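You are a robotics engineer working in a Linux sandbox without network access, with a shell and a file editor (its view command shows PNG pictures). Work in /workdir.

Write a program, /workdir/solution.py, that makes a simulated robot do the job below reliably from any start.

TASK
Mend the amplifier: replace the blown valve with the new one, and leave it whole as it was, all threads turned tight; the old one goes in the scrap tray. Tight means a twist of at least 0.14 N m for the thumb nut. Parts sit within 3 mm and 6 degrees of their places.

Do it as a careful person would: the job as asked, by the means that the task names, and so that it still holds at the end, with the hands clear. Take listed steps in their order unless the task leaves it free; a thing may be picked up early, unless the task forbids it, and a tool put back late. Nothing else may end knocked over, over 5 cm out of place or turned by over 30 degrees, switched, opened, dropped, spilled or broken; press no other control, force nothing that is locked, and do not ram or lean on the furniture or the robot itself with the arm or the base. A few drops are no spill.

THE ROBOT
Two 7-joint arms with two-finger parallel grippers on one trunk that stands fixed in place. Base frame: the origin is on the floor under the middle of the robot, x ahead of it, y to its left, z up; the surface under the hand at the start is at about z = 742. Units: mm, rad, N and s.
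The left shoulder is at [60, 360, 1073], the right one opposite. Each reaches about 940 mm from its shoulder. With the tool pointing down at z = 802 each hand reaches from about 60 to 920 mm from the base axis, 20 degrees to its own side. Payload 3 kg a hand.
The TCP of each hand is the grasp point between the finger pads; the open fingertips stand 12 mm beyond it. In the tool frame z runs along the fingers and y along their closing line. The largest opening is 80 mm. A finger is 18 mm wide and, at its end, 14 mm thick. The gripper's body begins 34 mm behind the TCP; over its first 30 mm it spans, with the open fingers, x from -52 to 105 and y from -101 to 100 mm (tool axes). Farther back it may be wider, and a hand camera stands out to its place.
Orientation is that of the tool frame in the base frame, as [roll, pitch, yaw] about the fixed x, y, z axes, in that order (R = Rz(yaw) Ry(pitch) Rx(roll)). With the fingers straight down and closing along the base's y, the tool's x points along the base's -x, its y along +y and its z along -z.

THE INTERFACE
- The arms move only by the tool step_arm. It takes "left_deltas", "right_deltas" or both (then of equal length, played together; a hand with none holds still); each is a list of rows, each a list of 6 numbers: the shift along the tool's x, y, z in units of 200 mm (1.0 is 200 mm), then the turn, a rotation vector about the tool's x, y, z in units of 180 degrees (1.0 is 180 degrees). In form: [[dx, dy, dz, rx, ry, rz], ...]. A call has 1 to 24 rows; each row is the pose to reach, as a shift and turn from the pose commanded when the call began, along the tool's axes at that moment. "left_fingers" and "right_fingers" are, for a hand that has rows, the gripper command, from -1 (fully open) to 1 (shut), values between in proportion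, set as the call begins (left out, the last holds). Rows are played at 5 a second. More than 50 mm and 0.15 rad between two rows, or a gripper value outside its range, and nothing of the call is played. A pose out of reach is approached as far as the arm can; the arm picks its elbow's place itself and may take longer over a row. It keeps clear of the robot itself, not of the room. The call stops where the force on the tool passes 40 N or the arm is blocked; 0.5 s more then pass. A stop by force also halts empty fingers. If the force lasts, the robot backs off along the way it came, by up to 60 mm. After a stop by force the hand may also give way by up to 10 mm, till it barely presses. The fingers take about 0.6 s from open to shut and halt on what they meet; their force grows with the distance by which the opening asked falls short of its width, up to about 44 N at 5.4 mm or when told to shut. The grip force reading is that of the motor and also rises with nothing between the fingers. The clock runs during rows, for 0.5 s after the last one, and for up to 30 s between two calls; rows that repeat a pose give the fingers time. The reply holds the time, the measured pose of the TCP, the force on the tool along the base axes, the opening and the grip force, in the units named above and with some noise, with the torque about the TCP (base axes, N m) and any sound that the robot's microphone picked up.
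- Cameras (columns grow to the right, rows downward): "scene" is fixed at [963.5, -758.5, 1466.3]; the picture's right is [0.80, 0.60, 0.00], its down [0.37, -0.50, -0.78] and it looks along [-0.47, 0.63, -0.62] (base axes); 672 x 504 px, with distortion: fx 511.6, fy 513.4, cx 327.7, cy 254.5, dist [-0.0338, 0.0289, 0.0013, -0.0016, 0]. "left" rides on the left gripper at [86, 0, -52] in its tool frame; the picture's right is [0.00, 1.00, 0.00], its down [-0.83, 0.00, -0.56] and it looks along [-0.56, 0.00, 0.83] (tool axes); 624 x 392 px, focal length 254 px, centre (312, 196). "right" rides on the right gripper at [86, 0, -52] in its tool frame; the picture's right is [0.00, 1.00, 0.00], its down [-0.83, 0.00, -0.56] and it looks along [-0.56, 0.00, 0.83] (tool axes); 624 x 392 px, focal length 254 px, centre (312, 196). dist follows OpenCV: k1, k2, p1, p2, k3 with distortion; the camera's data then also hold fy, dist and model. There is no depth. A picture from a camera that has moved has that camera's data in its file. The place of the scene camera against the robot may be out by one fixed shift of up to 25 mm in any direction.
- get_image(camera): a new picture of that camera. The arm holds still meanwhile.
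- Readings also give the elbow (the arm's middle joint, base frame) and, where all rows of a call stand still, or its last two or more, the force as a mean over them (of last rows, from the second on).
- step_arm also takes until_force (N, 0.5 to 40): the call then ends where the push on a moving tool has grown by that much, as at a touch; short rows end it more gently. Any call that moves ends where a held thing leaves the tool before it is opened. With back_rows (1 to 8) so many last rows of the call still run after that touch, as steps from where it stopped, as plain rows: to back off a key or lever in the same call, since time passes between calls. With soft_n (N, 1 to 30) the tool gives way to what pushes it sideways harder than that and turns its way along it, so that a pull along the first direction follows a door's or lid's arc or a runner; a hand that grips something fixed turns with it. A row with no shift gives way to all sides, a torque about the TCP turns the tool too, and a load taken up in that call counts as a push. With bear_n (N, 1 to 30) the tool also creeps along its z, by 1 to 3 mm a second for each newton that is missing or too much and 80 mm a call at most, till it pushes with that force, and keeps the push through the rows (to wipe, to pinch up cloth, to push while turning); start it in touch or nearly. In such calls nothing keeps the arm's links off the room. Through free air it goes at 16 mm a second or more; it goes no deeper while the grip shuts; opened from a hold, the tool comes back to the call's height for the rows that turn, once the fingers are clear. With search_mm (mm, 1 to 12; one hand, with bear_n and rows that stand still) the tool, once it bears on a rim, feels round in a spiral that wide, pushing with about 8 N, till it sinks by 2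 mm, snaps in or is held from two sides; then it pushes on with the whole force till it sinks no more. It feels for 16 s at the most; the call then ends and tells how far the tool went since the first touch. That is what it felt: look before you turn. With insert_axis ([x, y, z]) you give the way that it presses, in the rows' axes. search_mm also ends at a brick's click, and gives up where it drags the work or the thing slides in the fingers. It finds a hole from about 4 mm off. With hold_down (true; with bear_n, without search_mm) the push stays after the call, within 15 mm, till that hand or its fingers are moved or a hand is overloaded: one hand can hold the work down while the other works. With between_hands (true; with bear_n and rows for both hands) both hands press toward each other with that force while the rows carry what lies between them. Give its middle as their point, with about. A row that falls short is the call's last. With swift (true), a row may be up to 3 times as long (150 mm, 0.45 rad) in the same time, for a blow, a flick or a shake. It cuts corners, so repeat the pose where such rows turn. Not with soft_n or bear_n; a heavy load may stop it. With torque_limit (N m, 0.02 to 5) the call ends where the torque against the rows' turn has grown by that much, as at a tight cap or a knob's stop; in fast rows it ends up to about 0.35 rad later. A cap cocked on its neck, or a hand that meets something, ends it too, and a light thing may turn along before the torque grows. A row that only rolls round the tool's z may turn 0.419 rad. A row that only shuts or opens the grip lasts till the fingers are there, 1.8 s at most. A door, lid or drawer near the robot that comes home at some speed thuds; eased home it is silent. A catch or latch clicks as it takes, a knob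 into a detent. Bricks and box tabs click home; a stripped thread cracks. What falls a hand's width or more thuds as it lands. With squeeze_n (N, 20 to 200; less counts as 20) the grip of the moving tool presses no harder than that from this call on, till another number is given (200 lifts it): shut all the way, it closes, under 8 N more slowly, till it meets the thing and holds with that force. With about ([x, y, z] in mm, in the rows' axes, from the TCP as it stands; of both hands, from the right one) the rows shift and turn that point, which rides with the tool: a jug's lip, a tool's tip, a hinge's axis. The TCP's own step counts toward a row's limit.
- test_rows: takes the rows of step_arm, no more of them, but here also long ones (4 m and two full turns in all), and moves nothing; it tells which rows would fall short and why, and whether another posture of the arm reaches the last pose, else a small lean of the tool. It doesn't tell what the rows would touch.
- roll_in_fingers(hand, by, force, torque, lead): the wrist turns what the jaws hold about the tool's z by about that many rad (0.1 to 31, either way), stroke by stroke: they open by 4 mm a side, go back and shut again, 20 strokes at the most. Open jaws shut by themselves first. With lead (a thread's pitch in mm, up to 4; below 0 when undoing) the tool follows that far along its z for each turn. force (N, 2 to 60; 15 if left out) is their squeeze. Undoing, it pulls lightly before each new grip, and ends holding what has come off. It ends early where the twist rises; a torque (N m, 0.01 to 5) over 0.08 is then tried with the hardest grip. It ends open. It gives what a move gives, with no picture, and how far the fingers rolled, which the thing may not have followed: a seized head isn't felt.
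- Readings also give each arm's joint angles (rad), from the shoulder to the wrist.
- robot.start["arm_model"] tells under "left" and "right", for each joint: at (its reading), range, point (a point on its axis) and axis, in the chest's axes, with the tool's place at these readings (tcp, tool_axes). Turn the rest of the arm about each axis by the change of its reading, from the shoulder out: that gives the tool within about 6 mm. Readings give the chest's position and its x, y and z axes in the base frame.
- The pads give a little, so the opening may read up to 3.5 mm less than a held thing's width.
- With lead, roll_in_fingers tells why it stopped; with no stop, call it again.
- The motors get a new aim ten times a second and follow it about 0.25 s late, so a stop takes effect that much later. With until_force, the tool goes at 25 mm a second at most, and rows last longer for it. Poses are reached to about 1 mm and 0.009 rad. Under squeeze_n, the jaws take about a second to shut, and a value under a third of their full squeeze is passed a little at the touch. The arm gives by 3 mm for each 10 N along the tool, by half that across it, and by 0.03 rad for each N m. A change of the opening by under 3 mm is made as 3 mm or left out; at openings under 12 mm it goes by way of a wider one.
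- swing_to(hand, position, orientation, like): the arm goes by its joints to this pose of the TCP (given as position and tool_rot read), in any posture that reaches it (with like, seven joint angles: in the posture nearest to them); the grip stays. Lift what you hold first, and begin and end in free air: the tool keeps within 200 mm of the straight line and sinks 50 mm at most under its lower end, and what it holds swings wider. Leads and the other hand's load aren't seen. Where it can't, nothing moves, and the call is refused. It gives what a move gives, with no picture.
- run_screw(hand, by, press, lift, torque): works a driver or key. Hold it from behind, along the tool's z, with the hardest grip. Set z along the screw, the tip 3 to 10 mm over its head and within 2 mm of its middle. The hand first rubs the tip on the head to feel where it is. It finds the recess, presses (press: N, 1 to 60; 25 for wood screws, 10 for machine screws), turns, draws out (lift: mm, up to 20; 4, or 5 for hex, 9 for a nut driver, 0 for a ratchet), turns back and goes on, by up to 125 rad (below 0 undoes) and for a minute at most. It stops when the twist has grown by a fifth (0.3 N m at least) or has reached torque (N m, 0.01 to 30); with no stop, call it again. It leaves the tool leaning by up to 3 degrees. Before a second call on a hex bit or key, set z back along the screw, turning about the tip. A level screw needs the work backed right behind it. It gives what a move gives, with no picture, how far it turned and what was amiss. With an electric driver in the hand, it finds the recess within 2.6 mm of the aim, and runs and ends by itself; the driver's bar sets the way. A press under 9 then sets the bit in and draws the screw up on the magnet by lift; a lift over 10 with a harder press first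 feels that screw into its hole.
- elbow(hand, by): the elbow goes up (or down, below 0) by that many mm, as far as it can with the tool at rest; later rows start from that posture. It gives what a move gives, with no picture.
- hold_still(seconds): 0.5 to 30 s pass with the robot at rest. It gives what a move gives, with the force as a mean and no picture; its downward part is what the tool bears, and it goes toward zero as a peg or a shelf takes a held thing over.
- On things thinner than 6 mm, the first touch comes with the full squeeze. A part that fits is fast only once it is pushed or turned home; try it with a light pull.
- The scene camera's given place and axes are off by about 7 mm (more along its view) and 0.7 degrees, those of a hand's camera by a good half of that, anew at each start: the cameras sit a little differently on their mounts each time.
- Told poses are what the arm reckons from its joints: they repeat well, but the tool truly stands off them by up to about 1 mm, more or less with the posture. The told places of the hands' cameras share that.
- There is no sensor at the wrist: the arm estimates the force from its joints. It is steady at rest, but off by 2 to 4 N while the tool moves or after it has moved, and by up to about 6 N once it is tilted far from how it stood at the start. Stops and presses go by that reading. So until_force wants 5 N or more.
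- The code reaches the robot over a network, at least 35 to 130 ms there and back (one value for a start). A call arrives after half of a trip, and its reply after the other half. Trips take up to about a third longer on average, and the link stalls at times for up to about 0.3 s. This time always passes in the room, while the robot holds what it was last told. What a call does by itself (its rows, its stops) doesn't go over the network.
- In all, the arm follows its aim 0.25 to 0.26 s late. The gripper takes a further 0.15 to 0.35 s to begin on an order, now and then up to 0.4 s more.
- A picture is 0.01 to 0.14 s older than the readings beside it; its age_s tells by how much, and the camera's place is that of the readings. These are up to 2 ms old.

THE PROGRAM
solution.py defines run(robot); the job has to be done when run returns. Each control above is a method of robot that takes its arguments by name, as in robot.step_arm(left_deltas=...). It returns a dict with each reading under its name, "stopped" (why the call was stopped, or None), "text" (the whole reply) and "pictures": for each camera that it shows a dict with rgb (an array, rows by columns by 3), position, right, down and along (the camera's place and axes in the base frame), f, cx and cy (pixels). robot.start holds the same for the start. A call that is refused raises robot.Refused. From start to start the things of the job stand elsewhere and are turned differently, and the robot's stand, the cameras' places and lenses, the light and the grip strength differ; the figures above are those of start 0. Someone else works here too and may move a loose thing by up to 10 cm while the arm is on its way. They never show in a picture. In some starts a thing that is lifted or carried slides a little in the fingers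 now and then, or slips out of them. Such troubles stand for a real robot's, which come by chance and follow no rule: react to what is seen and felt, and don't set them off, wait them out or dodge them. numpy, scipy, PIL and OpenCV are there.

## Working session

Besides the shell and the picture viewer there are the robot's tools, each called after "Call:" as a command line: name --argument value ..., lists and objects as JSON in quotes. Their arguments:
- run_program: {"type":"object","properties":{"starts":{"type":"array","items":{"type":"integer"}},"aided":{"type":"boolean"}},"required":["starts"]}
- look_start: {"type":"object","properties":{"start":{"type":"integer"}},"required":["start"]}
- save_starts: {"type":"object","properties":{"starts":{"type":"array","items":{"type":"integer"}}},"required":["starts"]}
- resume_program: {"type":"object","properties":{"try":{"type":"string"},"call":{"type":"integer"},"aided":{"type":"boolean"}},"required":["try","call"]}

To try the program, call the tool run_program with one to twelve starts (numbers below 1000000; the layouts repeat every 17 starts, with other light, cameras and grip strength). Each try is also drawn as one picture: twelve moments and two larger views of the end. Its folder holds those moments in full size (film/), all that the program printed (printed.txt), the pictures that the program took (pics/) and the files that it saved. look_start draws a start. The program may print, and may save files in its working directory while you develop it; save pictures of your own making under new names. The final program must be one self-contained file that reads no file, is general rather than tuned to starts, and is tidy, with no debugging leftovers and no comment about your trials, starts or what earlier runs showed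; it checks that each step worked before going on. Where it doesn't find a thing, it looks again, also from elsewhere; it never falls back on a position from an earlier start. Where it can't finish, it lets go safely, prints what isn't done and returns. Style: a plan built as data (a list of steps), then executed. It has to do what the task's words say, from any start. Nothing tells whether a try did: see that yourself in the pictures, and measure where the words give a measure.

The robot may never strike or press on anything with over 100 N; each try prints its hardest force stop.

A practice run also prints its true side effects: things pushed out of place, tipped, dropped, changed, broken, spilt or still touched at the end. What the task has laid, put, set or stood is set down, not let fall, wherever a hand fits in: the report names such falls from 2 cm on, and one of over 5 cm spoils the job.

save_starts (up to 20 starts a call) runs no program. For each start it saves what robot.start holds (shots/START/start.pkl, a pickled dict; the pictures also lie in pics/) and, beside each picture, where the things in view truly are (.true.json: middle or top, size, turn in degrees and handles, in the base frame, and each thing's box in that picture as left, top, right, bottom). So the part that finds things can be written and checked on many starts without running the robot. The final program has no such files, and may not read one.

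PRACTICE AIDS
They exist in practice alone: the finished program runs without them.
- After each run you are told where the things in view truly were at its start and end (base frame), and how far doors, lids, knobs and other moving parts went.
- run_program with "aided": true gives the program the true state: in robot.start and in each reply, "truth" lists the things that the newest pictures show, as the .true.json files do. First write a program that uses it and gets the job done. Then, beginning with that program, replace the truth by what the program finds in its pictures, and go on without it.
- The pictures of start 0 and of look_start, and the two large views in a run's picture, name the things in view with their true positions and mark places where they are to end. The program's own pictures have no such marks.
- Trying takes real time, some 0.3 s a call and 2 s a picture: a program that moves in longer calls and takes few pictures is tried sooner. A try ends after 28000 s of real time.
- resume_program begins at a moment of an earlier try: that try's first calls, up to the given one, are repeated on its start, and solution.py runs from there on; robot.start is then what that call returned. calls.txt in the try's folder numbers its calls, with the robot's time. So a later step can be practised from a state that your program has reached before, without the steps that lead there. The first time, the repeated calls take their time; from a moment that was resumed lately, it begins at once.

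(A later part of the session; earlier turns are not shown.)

```bash
cd /workdir && ls && wc -l src/*.py && cat mk.sh
```

```text
dev
mk.sh
pics
runs
shots
solution.py
src
src_v1
src_v2
start0
summ.py
summ2.py
v
  131 src/a_base.py
  511 src/b_see.py
  231 src/c_arm.py
  160 src/d_grips.py
   87 src/dbg.py
   53 src/dbg_watch.py
  293 src/e_work.py
  462 src/f_job.py
 1928 total
#!/bin/bash
# usage: mk.sh [dbg]
cd /workdir
python - "$@" <<'PY'
import sys,glob
s='\n\n'.join(open(f).read().rstrip('\n')+'\n' for f in sorted(glob.glob('src/[a-z]_*.py')))
if len(sys.argv)>1:
    d=open('src/dbg.py').read().replace("exec(open('/workdir/src/dbg_watch.py').read()) if False else None\n#WATCH",open('src/dbg_watch.py').read())
    s+=d
    for f in sys.argv[2:]: s+='\n'+open(f).read()
open('solution.py','w').write(s)
compile(s,'solution.py','exec')
PY
```

```bash
cd /workdir && cat src/a_base.py src/b_see.py
```

```text
"""Replace the blown valve of the amplifier and put the amplifier together again.

Units are mm, rad, N and s in the robot's base frame. The steps of the job are listed in PLAN at the end of the file.
"""
import copy
import itertools
import math
import re
from collections import namedtuple

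import cv2
import numpy as np
from scipy.ndimage import map_coordinates
from scipy.optimize import least_squares
from scipy.spatial.transform import Rotation

X, Y, Z = np.eye(3)
FLAT = np.array([1.0, 1.0, 0.0])
UPRIGHT, LYING, UPSIDE_DOWN = 0.0, math.pi / 2, math.pi
FITTED, HELD, RESTING, LOST = "fitted", "held", "resting", "lost"

# Heights of the working surfaces, and one that clears the other things on the bench.
TABLE, MAT, BOARD, TALLEST = 740.0, 742.0, 750.0, 855.0

# The amplifier. Its frame lies under the socket, with x along the cage's strap and the front towards -y.
DECK, SEATED, STRAP, NUT_TOP, CAGE_TOP = 795.5, 797.0, 887.0, 900.0, 904.0
POST = 62.0
KEY_MARK = np.array([0.0, -32.8, DECK])

# The loose parts. Places on a valve are measured along it from the tip of its spigot.
NUT_HEIGHT, NUT_WIDTH, CAGE_HEIGHT, CAGE_WIDTH, VALVE_LENGTH = 13.0, 22.0, 96.0, 46.0, 89.0
BASE_RADIUS, GLASS_RADIUS, BASE_FROM, BASE_TO = 16.0, 14.5, 14.0, 34.0

# Things on the amplifier to keep clear of, as blocks: the middle of the top, and half the length and the width.
AMP_BLOCKS = [([-52, 0, DECK], [140, 70]), ([0, -77, 780], [88, 8]), ([-99, -41, 849], [12, 12]),
              ([-95, 42, 846], [11, 11]), ([-152, 0, 858], [34, 62]),
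              ([POST, 0, 894], [6, 6]), ([-POST, 0, 894], [6, 6])]
VALVE_BLOCKS = [([0, 0, SEATED + VALVE_LENGTH], [16, 16])]
CAGE_BLOCKS = [([0, 0, CAGE_TOP], [23, 23]), ([0, 0, STRAP], [73, 10])]


class Trouble(Exception):
    """A step did not work out, and has to be taken again."""


# ---------------------------------------------------------------------------------------------------- geometry

def turn(vector):
    return Rotation.from_rotvec(vector).as_matrix()


def turn_of(matrix):
    return Rotation.from_matrix(matrix).as_rotvec()


def norm(vector):
    return np.linalg.norm(vector, axis=-1)


def unit(vector):
    return np.asarray(vector, float) / max(np.linalg.norm(vector), 1e-9)


def wrap(angle):
    return (angle + math.pi) % math.tau - math.pi


def heading(angle):
    return np.array([math.cos(angle), math.sin(angle), 0.0])


def bearing(vector):
    return math.atan2(vector[1], vector[0])


def level(point, z):
    return np.asarray(point, float) * FLAT + Z * z


def down(yaw, lean=0.0):
    """Tool axes with the fingers down and the camera looking towards yaw. A lean takes the wrist back from there."""
    return turn(Z * yaw) @ turn(-Y * lean) @ np.diag([-1.0, 1.0, -1.0])


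def grid(centre, half, cell, yaw=0.0):
    """Level points round a centre; the first index runs along yaw."""
    a, b = (np.arange(-round(h / cell), round(h / cell) + 1) * cell for h in np.broadcast_to(half, 2))
    return centre + a[:, None, None] * heading(yaw) + b[None, :, None] * heading(yaw + math.pi / 2)


def ramp(value, zero, one):
    return np.clip((value - zero) / (one - zero), 0, 1).astype(np.float32)


class Place:
    """Where a thing is, how it is turned about the vertical, and how far its top is tilted that way."""

    def __init__(self, point, yaw=0.0, tilt=UPRIGHT):
        self.point, self.yaw, self.tilt = np.asarray(point, float), float(yaw), tilt
        self.axes = np.array([heading(yaw), heading(yaw + math.pi / 2), Z])

    def __call__(self, local):
        return self.point + np.asarray(local, float) @ self.axes

    def local(self, point):
        return (np.asarray(point, float) - self.point) @ self.axes.T

    def axis(self):
        return self.axes[0] * math.sin(self.tilt) + Z * math.cos(self.tilt)

    def apart(self, points):
        return norm((points - self.point) * FLAT)

    def blocks(self, blocks):
        return [Block(self(top), self.yaw, half, DECK if top[2] > DECK else TABLE) for top, half in blocks]


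class Block(Place):
    """An upright box, given by the middle of its top."""

    def __init__(self, top, yaw, half, foot=TABLE):
        super().__init__(top, yaw)
        self.half, self.foot = np.asarray(half, float), foot

    def depth(self, points):
        """How far inside its sides the points lie."""
        return (self.half - np.abs(self.local(points)[..., :2])).min(-1)

    def corners(self, margin=0.0):
        x, y = self.half + margin
        return self(list(itertools.product((-x, x), (-y, y), (margin, self.foot - self.point[2]))))
# ---------------------------------------------------------------------------------------------------- pictures

GLARE = 200  # a face that is brighter than this has lost its colour


class Camera:
    """A pinhole camera. fix is the shift and the turn, in its own axes, from its told place to its true one."""

    def __init__(self, data, fix):
        u, _, vt = np.linalg.svd(np.array([data["right"], data["down"], data["along"]], float).T)
        self.data = data
        self.axes = u @ vt @ turn(fix[3:])
        self.point = np.asarray(data["position"], float) + u @ vt @ fix[:3]
        self.focal, self.centre = data["f"], np.array([data["cx"], data["cy"]]) - 0.5

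    def pixel(self, points):
        seen = (np.asarray(points, float) - self.point) @ self.axes
        return seen[..., :2] / np.maximum(seen[..., 2:], 1e-3) * self.focal + self.centre

    def ray(self, pixel):
        return self.axes @ np.append((pixel - self.centre) / self.focal, 1.0)

    def slide(self, point, z):
        """The point at height z that shows in the same place of the picture."""
        return self.point + (point - self.point) * (z - self.point[2]) / (point[..., 2:] - self.point[2])

    def sample(self, image, points):
        pixel = np.clip(self.pixel(points), -9, 9999).astype(np.float32)
        return cv2.remap(image, pixel[..., 0], pixel[..., 1], cv2.INTER_LINEAR)


class View(Camera):
    """A picture, with maps (0 to 1) of the materials that it shows. gain takes out the camera's colour cast."""

    def __init__(self, data, fix, gain=1.0):
        super().__init__(data, fix)
        self.rgb = (data["rgb"] * gain).astype(np.float32)
        self.light = self.rgb.mean(2)
        r, g, b = cv2.split(np.log(cv2.GaussianBlur(self.rgb, (0, 0), 0.8) + 4))
        warm, yellow = r - g, g - b
        self.open = np.ones_like(self.light)
        self.open[int(self.centre[1] + 0.21 * self.focal):] = 0  # the rows that the hand's own fingers stand in
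        self.green = self.open * ramp(warm, -0.15, -0.3) * ramp(yellow, 0.1, 0.2)
        red = self.open * ramp(warm - yellow, 0.3, 0.5)
        self.red = filled(red.copy())
        self.on_red = self.red - red
        self.plywood = self.open * ramp(yellow - warm, 0.02, 0.1) * ramp(warm, 0.04, 0.12) * ramp(yellow, 0.22, 0.32)
        self.table = self.open * ramp(np.hypot(warm - 0.35, (yellow - 0.32) * 0.8), 0.2, 0.14)
        self.table *= ramp(yellow - warm, 0.17, 0.11)
        self.brass = ramp(yellow - warm, 0.33, 0.55) * ramp(warm, 0.0, 0.15)
        self.grey = ramp(np.hypot(warm - 0.03, yellow - 0.07), 0.4, 0.14)
        self.steel = self.open * self.grey
        self.dark = self.steel * ramp(self.light / np.median(self.light), 1.5, 0.95)

    def shows(self, material, points):
        points = np.asarray(points, float)
        return self.sample(getattr(self, material), points.reshape(len(points), -1, 3)).reshape(points.shape[:-1])

    def blank(self, material, corners):
        """Wipe the body with these corners out of a material's map."""
        if np.all((corners - self.point) @ self.axes[:, 2] > 10):
            cv2.fillConvexPoly(getattr(self, material), cv2.convexHull(self.pixel(corners).astype(np.int32)), 0)

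    def balance(self):
        """The gain that gives the green mat its usual colour."""
        mat = self.rgb[self.green > 0.9]
        if len(mat) < 3000:
            return 1.0
        r, g, b = np.median(mat, 0) + 4
        return np.clip([math.exp(-0.48) * g / r, 1.0, math.exp(-0.37) * g / b], 0.85, 1.18)


def filled(image):
    """The map with the hollows of its blobs filled in."""
    for outline in cv2.findContours((image > 0.5).astype(np.uint8), cv2.RETR_EXTERNAL, cv2.CHAIN_APPROX_SIMPLE)[0]:
        cv2.fillConvexPoly(image, cv2.convexHull(outline), 1.0)
    return image


def read(image, pixels):
    return map_coordinates(image, [pixels[..., 1], pixels[..., 0]], order=1, mode="nearest")


def likeness(patch, pattern, mask=None):
    score = cv2.matchTemplate(patch, pattern, cv2.TM_CCOEFF_NORMED, mask=mask)
    return np.where(np.abs(score) <= 1.01, score, 0)


def summit(score):
    """Where a map is highest, in cells from its middle, and its value there."""
    i, j = np.unravel_index(score.argmax(), score.shape)
    if not (0 < i < score.shape[0] - 1 and 0 < j < score.shape[1] - 1):
        return np.zeros(3), 0.0
    di, dj = ((a - c) / (2 * (a - 2 * b + c) - 1e-9) for a, b, c in (score[i - 1:i + 2, j], score[i, j - 1:j + 2]))
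    return np.array([i + di - score.shape[0] // 2, j + dj - score.shape[1] // 2, 0.0]), float(score[i, j])


def best(fits):
    """The pair (place, score) with the highest score."""
    return max(fits, key=lambda fit: fit[1])


def find_mark(view, place, mark, reach, cell=0.25, image=None):
    """Look round place for a mark (radius, drawing) on a level face. Gives its place and the correlation."""
    radius, drawing = mark
    x, y, _ = np.moveaxis(grid(0, radius, cell), -1, 0)
    blur = 0.7 * norm(place.point - view.point) / view.focal / cell
    pattern = cv2.GaussianBlur(drawing(x, y).astype(np.float32), (0, 0), blur)
    patch = view.sample(view.light if image is None else image,
                        grid(place.point, round(radius / cell) * cell + reach, cell, place.yaw))
    shift, score = summit(likeness(patch, pattern, (np.hypot(x, y) <= radius).astype(np.float32)))
    return Place(place(shift * cell), place.yaw), score


DOTS = np.array([0 * X] + [13.0 * heading(math.pi / 8 + k * math.pi / 4) for k in range(8)])
ONE_DOT = 4.5, lambda x, y: np.hypot(x, y) > 2.25
ALL_DOTS = 19.0, lambda x, y: sum(np.hypot(x - a, y - b) < 2.25 for a, b, _ in DOTS) == 0
NEAR_DOTS = 13.0, lambda x, y: ALL_DOTS[1](x - 6, y)
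NUT_HOLE = 8.0, lambda x, y: np.hypot(x, y) > 3.0
TRIANGLE = 11.0, lambda x, y: (y > -3.67) & (np.abs(x) < (7.33 - y) / 2)


def nut_shape(x, y, z):
    return (np.abs(z) < NUT_HEIGHT / 2) & (np.hypot(x, y) < np.where(z > -2.5, 11, 7.5))


def valve_shape(x, y, z, dome=0.8):
    along, out = z + VALVE_LENGTH / 2, np.hypot(x, y)
    glass = np.hypot(np.maximum(along - (VALVE_LENGTH - GLASS_RADIUS), 0), out) < GLASS_RADIUS
    return np.max([0.6 * ((along > 2) & (along <= BASE_FROM) & (out < 9)),
                   1.0 * ((along > BASE_FROM) & (along <= BASE_TO) & (out < BASE_RADIUS)),
                   0.3 * ((along > BASE_TO) & glass),
                   0.9 * ((along > 39) & (along < 70) & (out < 8)),
                   dome * ((along > 73) & glass)], 0)


def cage_shape(x, y, z):
    under, inside = CAGE_HEIGHT / 2 - z, (np.abs(z) < CAGE_HEIGHT / 2) & (np.hypot(x, y) < CAGE_WIDTH / 2)
    strap = (np.abs(under - 19) < 4.5) & (np.abs(x) < 10) & (np.abs(y) < 73)
    return np.maximum(inside * np.where(under < 22, 1.0, 0.5), strap)


def tray_shape(x, y, z):
    return np.hypot(np.maximum(np.abs(x) - 50, 0), np.maximum(np.abs(y) - 32.5, 0)) < 10


# A kind of loose thing: the material map that shows it, its half sizes, the radius of the room that it needs, its
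# density in that map, and the ways that it can rest, each a tilt with the range of turns that look different.
Kind = namedtuple("Kind", "name material half room shape stances")
NUT = Kind("thumb nut", "brass", (11, 11, 6.5), 17, nut_shape, [(UPRIGHT, 0), (LYING, 360)])
NEW_VALVE = Kind("new valve", "dark", (16, 16, 44.5), 45, valve_shape, [(LYING, 360)])
OLD_VALVE = NEW_VALVE._replace(name="blown valve", shape=lambda x, y, z: valve_shape(x, y, z, 0.0))
CAGE = Kind("cage", "steel", (23, 73, 48), 28, cage_shape, [(UPRIGHT, 180), (LYING, 360)])
TRAY = Kind("scrap tray", "red", (60, 42.5, 12), 70, tray_shape, [(UPRIGHT, 180)])


def half_sizes(kind, tilt):
    return np.array(kind.half[::-1] if abs(tilt - LYING) < 0.7 else kind.half)


def find_solid(views, kind, place, reach, cell):
    """Shift place, by up to reach, to where the part's outline fits the views best. Also gives the correlation."""
    half, scores = half_sizes(kind, place.tilt), []
    for view in views:
        slant = place.local(view.point)
        slant = slant / slant[2]
        size = np.round((half[:2] + np.abs(slant[:2]) * half[2] + 6) / cell) * cell
        layers = grid(0, size, cell) + slant * half[2] * np.linspace(-0.98, 0.98, 13)[:, None, None, None]
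        pattern = kind.shape(*np.moveaxis(layers @ turn(Y * place.tilt), -1, 0)).max(0).astype(np.float32)
        patch = view.shows(kind.material, grid(place.point, size + round(reach / cell) * cell, cell, place.yaw))
        scores.append(likeness(patch, cv2.GaussianBlur(pattern, (0, 0), 1.0)))
    shift, score = summit(np.sort(scores, 0)[len(views) // 3:].mean(0))  # something may hide it in one view of three
    return Place(place(shift * cell), place.yaw, place.tilt), score


def fit_part(views, kind, point, floor, raised=(0.0,)):
    """The part's middle and stance near point, resting on floor or so much over it. Also gives the correlation."""
    cell, fits = min(kind.half[0] / 8, 2.0), []
    for (tilt, spread), up in itertools.product(kind.stances, raised):
        middle = level(point, floor + up + half_sizes(kind, tilt)[2])
        rough, _ = best(find_solid(views, kind, Place(middle, yaw, tilt), 15 * cell, cell)
                        for yaw in np.radians(range(0, spread + 1, 12)))
        place, score = best(find_solid(views, kind, Place(rough.point, rough.yaw + more, tilt), 3 * cell, cell / 2)
                            for more in np.radians(range(-10, 11, 2) if spread else [0]))
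        fits.append((place, score - 0.002 * up))
    return best(fits)


def peaks(image, radius, count):
    """The cells of the strongest blobs of about this radius."""
    image = cv2.GaussianBlur(image, (0, 0), radius / 1.5)
    for _ in range(count):
        cell = np.unravel_index(image.argmax(), image.shape)
        if image[cell] < 0.15:
            return
        yield cell
        cv2.circle(image, (int(cell[1]), int(cell[0])), int(2 * radius), 0, -1)


def pad_edges():
    """Points on the outline of the two open finger pads in the tool frame, with each edge's direction and outer side."""
    near, far, root, tip, back = 7.1, -12.7, -3.4, 11.1, 51.0
    edges = (([near, 44, tip], [near, back - 1.5, tip], Z), ([near, back, tip - 3], [near, back, root + 3], Y),
             ([near - 3, back, root], [far + 3, back, root], Y), ([far, back - 1.5, root], [far, 44, root], -X))
    rows = []
    for side in (1, -1):
        for edge in edges:
            a, b, outward = np.array(edge) * [1, side, 1]
< truncated lines 340-385 >
...s in clues:
            for spot in spots:
                i, j = margin + np.round(turn(Z * yaw)[:2, :2] @ spot / cell).astype(int)
                total = total + weight / len(spots) * image[i:i - 2 * margin, j:j - 2 * margin]
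        cells = np.unravel_index(total.argmax(), total.shape)
        found.append((total.max(), Place(centre + np.r_[np.array(cells) * cell - half, 0], yaw)))
    for score, amp in sorted(found, key=lambda item: -item[0])[:5]:
        mark, match = find_mark(view, Place(amp(KEY_MARK), amp.yaw), TRIANGLE, 20, 0.5)
        if score > 1.2 and match > 0.65:
            turned = [Place(Place(mark.point, amp.yaw + more)(-KEY_MARK), amp.yaw + more)
                      for more in np.radians(np.arange(-12, 12.1, 0.5))]
            shafts = np.array([[side * POST, 0, z] for side in (1, -1) for z in range(805, 880, 5)])
            brass = cv2.GaussianBlur(view.brass, (0, 0), 2)
            return max(turned, key=lambda place: read(brass, view.pixel(place(shafts))).mean())
    return None


def find_dots(view, place, reach):
    """The dots on the cage's top near place, allowing for a camera that is nearer or farther than told."""
    return best(find_mark(view, Place(view.slide(place.point, place.point[2] + up), place.yaw), ALL_DOTS, reach, 0.5)
                for up in (0, -4, 4))


def amp_sightings(view, amp):
    """Pairs of a point of the closed amplifier and its pixel."""
    top, score = find_dots(view, Place(amp(Z * CAGE_TOP), amp.yaw), 16)
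    if score < 0.7:
        return []
    marks = [(dot + Z * CAGE_TOP, ONE_DOT, 2, 0.75, view.light) for dot in DOTS]
    marks += [(X * side * POST + Z * NUT_TOP, NUT_HOLE, 8, 0.9, view.rgb[..., 0].copy()) for side in (1, -1)]
    marks += [(KEY_MARK, TRIANGLE, 8, 0.8, view.light)]
    pairs = []
    for point, mark, reach, least, image in marks:
        place, score = find_mark(view, Place(top(point - Z * CAGE_TOP), amp.yaw), mark, reach, image=image)
        if score > least:
            pairs.append((point, view.pixel(place.point)))
    return pairs


def fit_amp(sightings, amp, fix):
    """Refine the amplifier's place and the camera's fix by [(picture, pairs)]. Also gives the misfit in pixels."""
    def misfit(x):
        place = Place([x[6], x[7], 0], x[8])
        off = [Camera(data, x[:6]).pixel(place([p for p, _ in pairs])) - [q for _, q in pairs]
               for data, pairs in sightings if pairs]
        return np.r_[np.concatenate(off).ravel() / 0.4, (x[:6] - fix) / [2, 2, 2, 0.006, 0.006, 0.006]]

    fit = least_squares(misfit, np.r_[fix, amp.point[:2], amp.yaw], loss="soft_l1", x_scale="jac")
    count = 2 * sum(len(pairs) for _, pairs in sightings)
    return Place([*fit.x[6:8], 0], fit.x[8]), fit.x[:6], 0.4 * math.sqrt(np.mean(fit.fun[:count] ** 2))


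def fit_nut(view, point, reach=8):
    """The top of a nut that lies flat near point. If it is upside down, its hub shows on the face round the hole."""
    hole, match = find_mark(view, Place(point), NUT_HOLE, reach, image=view.rgb[..., 0].copy())
    near_side = bearing(view.point - hole.point) + np.radians(range(-45, 46, 15))
    face = hole([[out * heading(angle) for out in np.arange(4.5, 9.6, 0.5)] for angle in near_side])
    light = view.sample(view.light, face) + 8
    uneven = np.median(np.abs(np.log(light / np.median(light, 1, keepdims=True))).max(1))
    brass = np.maximum(view.shows("brass", face), light > GLARE).mean() > 0.5
    return Place(hole.point, 0.0, UPSIDE_DOWN if uneven > 0.11 else UPRIGHT), match * brass


def fit_cage(view, point):
    """The top of the cage standing near point, turned across its strap one way or the other."""
    top, score = best(find_mark(view, Place(point, yaw), ALL_DOTS, 30, 0.5) for yaw in np.radians(range(0, 45, 5)))
    arm = np.array([[x, y, STRAP - CAGE_TOP] for y in (-54, -46, -38, 38, 46, 54) for x in (-5, 0, 5)])
    beside = np.array([[x, y, STRAP - CAGE_TOP] for y in (-66, -54, 54, 66) for x in (-14, 14)])
    grey = cv2.GaussianBlur(view.grey, (0, 0), 1.5)
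    turned = [Place(top.point, top.yaw + k * math.pi / 4 + more)
              for k in range(4) for more in np.radians(np.arange(-5, 5.1, 0.5))]
    return max(turned, key=lambda place: read(grey, view.pixel(place(arm))).mean()
               - read(grey, view.pixel(place(beside))).mean()), score


def align(views, fits):
    """Shift the views till their fits of one thing agree: the camera's error turns with the hand. Gives the point."""
    good = [(view, place.point) for view, (place, score) in zip(views, fits) if score > 0.5]
    rows, seen = [[0, 0, 0.2, 0], [0, 0, 0, 0.2]], [0, 0]
    for view, point in good or [(views[0], fits[0][0].point)]:
        x, y, _ = unit((point - view.point) * FLAT)
        rows, seen = rows + [[1, 0, x, -y], [0, 1, y, x]], seen + list(point[:2])
    common = np.r_[np.linalg.lstsq(np.array(rows), np.array(seen), rcond=None)[0][:2], fits[0][0].point[2]]
    for view, point in good:
        view.point = view.point + common - point
    return common


def fit_loose(views, kind, point, floor, raised):
    """The middle and stance of a part near point, from three close views. Also gives the correlation."""
    place, _ = fit_part(views, kind, point, floor, raised)
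    floor = place.point[2] - half_sizes(kind, place.tilt)[2]
    if kind in (NUT, CAGE):
        top = level(place.point, floor + 2 * kind.half[2])
        fits = [fit_nut(view, top) if kind is NUT else fit_cage(view, top) for view in views]
        good = [fit for fit in fits if fit[1] > 0.75]
        if len(good) > 1:
            tilt = UPSIDE_DOWN if sum(face.tilt == UPSIDE_DOWN for face, _ in good) > len(good) / 2 else UPRIGHT
            return Place(align(views, fits) - Z * kind.half[2], best(good)[0].yaw, tilt), best(good)[1]
        kind = kind._replace(stances=[(LYING, 360)])
        place, _ = fit_part(views, kind, place.point, floor)
    point = align(views, [find_solid([view], kind, place, 10, 1.0) for view in views])
    return fit_part(views, kind, point, floor)


def fit_held_cage(view, top):
    """How far the cage's top stands above and is turned from top. The fingers centre it, but let it slide and turn."""
    dots, score = find_mark(view, Place(top(-6 * X), top.yaw), NEAR_DOTS, 18, 0.5)
    if score < 0.55:
        raise Trouble("I cannot make out the cage in the fingers")
    camera, seen = top.local(view.point), top.local(dots.point)
    above = camera[2] * (seen[0] + 6) / (seen[0] - camera[0])
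    middle = view.slide(dots.point, top.point[2] + above) + 6 * top.axes[0]
    sides = np.array([[[x, side * (10 + out), STRAP - CAGE_TOP] for x in range(-68, -40) for side in (1, -1)]
                      for out in (-0.6, 0.6)])
    turns = np.radians(np.arange(-10, 10.1, 0.1))
    steps = [norm(np.diff(np.log(view.sample(view.rgb, Place(middle, top.yaw + more)(sides)) + 10), axis=0))
             for more in turns]
    sharpness = np.sqrt(np.percentile(np.reshape(steps, (len(turns), -1, 2)), 35, axis=1)).sum(1)
    return above, turns[np.convolve(sharpness, np.hanning(9), "same").argmax()]


class Landmarks:
    """Patches of the amplifier's deck from one picture, by which later pictures tell how far it has moved."""

    SPOTS = np.array([KEY_MARK, [80, -62, DECK], [12, -70, DECK], [-28, -70, DECK], [-70, -70, DECK],
                      [-125, -55, DECK], [-180, -62, DECK]])
    HALF, CELL = 13, 0.5

    def __init__(self, view, amp):
        self.patches = [view.sample(view.light, grid(amp(spot), self.HALF, self.CELL, amp.yaw)) for spot in self.SPOTS]

    def follow(self, view, amp, reach=9):
        """The amplifier's place now, or None if it is not near amp."""
        pairs = []
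        for spot, patch in zip(self.SPOTS, self.patches):
            area = view.sample(view.light, grid(amp(spot), self.HALF + reach, self.CELL, amp.yaw))
            shift, score = summit(likeness(area, patch))
            if score > 0.8:
                pairs.append((spot, amp(spot + shift * self.CELL)))
        if len(pairs) < 3:
            return None
        spots, seen = np.moveaxis(np.array(pairs), 1, 0)
        fit = least_squares(lambda x: (Place([x[0], x[1], 0], x[2])(spots) - seen)[:, :2].ravel(),
                            np.r_[amp.point[:2], amp.yaw], loss="soft_l1", f_scale=0.15, x_scale="jac")
        return Place([*fit.x[:2], 0], fit.x[2]) if np.median(np.abs(fit.fun)) < 0.5 else None


class Stripe:
    """The white stripe on the base of a valve whose spigot is near tip and whose top lies along axis."""

    def __init__(self, view, tip, axis):
        towards = view.point - tip - axis * ((view.point - tip) @ axis)
        front, across = unit(towards), np.cross(axis, unit(towards))
        image = np.log(cv2.GaussianBlur(view.light, (0, 0), 0.6) + 10)

        def skin(angle, along, aside, radius=BASE_RADIUS):
            out = np.cos(angle)[..., None] * front + np.sin(angle)[..., None] * across
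            return read(image, view.pixel(tip + axis * along[..., None] + across * aside[..., None] + radius * out))

        edge = math.acos(BASE_RADIUS / norm(towards))
        asides = np.arange(-5, 5.01, 0.1)
        aside, along, angle = np.meshgrid(asides, np.arange(18.0, 30.1), [-edge, edge], indexing="ij")
        step = skin(angle, along, aside, BASE_RADIUS + 0.8) - skin(angle, along, aside, BASE_RADIUS - 0.8)
        self.aside = asides[(np.median(step, 1).sum(1) - 0.08 * asides ** 2).argmax()]

        angles, alongs = np.radians(np.arange(-88, 89.0)), np.arange(4, 44.1, 0.5)
        angle, along = np.meshgrid(angles, alongs, indexing="ij")
        flat = skin(angle, along, np.array(self.aside))
        ridge = flat[16:-16] - np.maximum(flat[:-32], flat[32:])
        ridge = cv2.blur(ridge, (1, 7))
        line = np.sort(np.lib.stride_tricks.sliding_window_view(ridge, 27, axis=1), axis=2)[..., :20].mean(2)
        i, j = np.unravel_index(line.argmax(), line.shape)
        self.score = float(line[i, j])
        near = slice(max(i - 8, 0), i + 9)
        weight = np.maximum(line[near, j] - self.score / 2, 1e-9)
        self.angle = float(angles[16:-16][near] @ weight / weight.sum())
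        self.direction = math.cos(self.angle) * front + math.sin(self.angle) * across
        weight = np.maximum(line[i] - self.score * 0.7, 1e-9)
        self.along = float(alongs[13:-13] @ weight / weight.sum()) - (BASE_FROM + BASE_TO) / 2
        self.offset = across * self.aside


class Bench:
    """The mat, the job board on it, the leaflets behind it, and the bare surfaces that the first pictures show."""

    CELL, MIDDLE, HALF = 3.0, np.array([540.0, -150.0, 0.0]), np.array([360.0, 840.0])

    def __init__(self, views, chassis):
        self.views = views
        self.points = grid(self.MIDDLE, self.HALF, self.CELL)
        self.mat = self.sheet(self.seen("green", level(self.points, MAT)), 150, MAT)
        if self.mat is None or self.mat.half.min() < 100:
            raise Trouble("I cannot see the mat")
        plywood = self.seen("plywood", level(self.points, BOARD)) & (self.mat.depth(self.points) > 3)
        self.board = self.sheet(plywood, 1500, BOARD)
        self.back = self.mat.corners()[:, 0].max()
        ys, beside = np.arange(-900.0, 900.0, 5.0), chassis.corners()[:, 1]
        hidden = ys[~self.seen("table", [[self.back + 30, y, TABLE] for y in ys])]
        self.gap = (min(hidden[hidden < beside.min() - 5].max(initial=-900) + 15, beside.min()),
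                    max(hidden[hidden > beside.max() + 5].min(initial=900) - 15, beside.max()))

    def seen(self, material, points):
        return np.max([view.shows(material, points) for view in self.views], 0) > 0.5

    def bare(self, points, views):
        """Whether any of the views shows the bench's own surface behind each point."""
        shown = []
        for view in views:
            on_board = self.board is not None and self.board.depth(view.slide(points, BOARD)) > -8
            shown += [view.shows("green", points), view.shows("table", points), view.shows("plywood", points) * on_board]
        return np.max(shown, 0) > 0.5

    def was_bare(self, place):
        points = grid(place.point * FLAT, 9, 3.0)
        return self.bare(points + Z * self.height(points)[..., None], self.views).mean() > 0.8

    def sheet(self, mask, least, z):
        """The rectangle round the blobs of mask that have at least so many cells; or None."""
        mask = cv2.morphologyEx(mask.astype(np.uint8), cv2.MORPH_OPEN, np.ones((5, 5), np.uint8))
        _, labels, stats, _ = cv2.connectedComponentsWithStats(mask, connectivity=4)
        points = self.points[(mask > 0) & (stats[labels, cv2.CC_STAT_AREA] >= least)]
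        if len(points) == 0:
            return None
        middle, size, angle = cv2.minAreaRect(points[:, :2].astype(np.float32))
        return Block([*middle, z], math.radians(angle), np.array(size) / 2)

    def height(self, points):
        on_board = self.board is not None and self.board.depth(points) > 0
        return np.where(on_board, BOARD, np.where(self.mat.depth(points) > 0, MAT, TABLE))

    def room(self):
        """For each cell: how far it is to the edge of its own surface, and to anything that is not bare."""
        height, bare = self.height(self.points), 0
        edge = np.min([np.abs(sheet.depth(self.points)) for sheet in (self.mat, self.board) if sheet], 0)
        for view in self.views:
            shown = [(view.shows(material, level(self.points, z)) > 0.5) & (height == z)
                     for material, z in (("table", TABLE), ("green", MAT), ("plywood", BOARD))]
            bare = bare | cv2.erode(np.any(shown + [edge < 9], 0).astype(np.uint8), np.ones((5, 5), np.uint8))
        return edge - 4, (cv2.distanceTransform(np.pad(bare, 1), cv2.DIST_L2, 5)[1:-1, 1:-1] + 1) * self.CELL

    def empty(self, points, views):
        """Whether bare surface shows behind each point, or it is higher than the things that may stand there."""
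        highest = np.where(self.mat.depth(points) > -10, BOARD + 2 * BASE_RADIUS + 3, TALLEST)
        return self.bare(points, views) | (points[..., 2] > highest)

    def before_leaflets(self, points):
        """Whether each point keeps clear of the leaflets, which lean back from just behind the mat."""
        x, y, z = np.moveaxis(points, -1, 0)
        return (x < self.back + 0.45 * (z - TABLE)) | ((self.gap[0] < y) & (y < self.gap[1])) | (z > 1020)

    def lay(self, place):
        """The place of a lying valve, sloping as the surfaces under it make it."""
        along = np.arange(BASE_FROM, VALVE_LENGTH - GLASS_RADIUS)
        least = np.where(along <= BASE_TO, 0, GLASS_RADIUS - BASE_RADIUS) - self.height(place.point)
        along, slopes = along - VALVE_LENGTH / 2, np.linspace(-0.3, 0.3, 61)
        rests = (least + self.height(place(np.outer(along, X))) - slopes[:, None] * along).max(1)
        return Place(place(Z * rests.min()), place.yaw, LYING - math.atan(slopes[rests.argmin()]))
```

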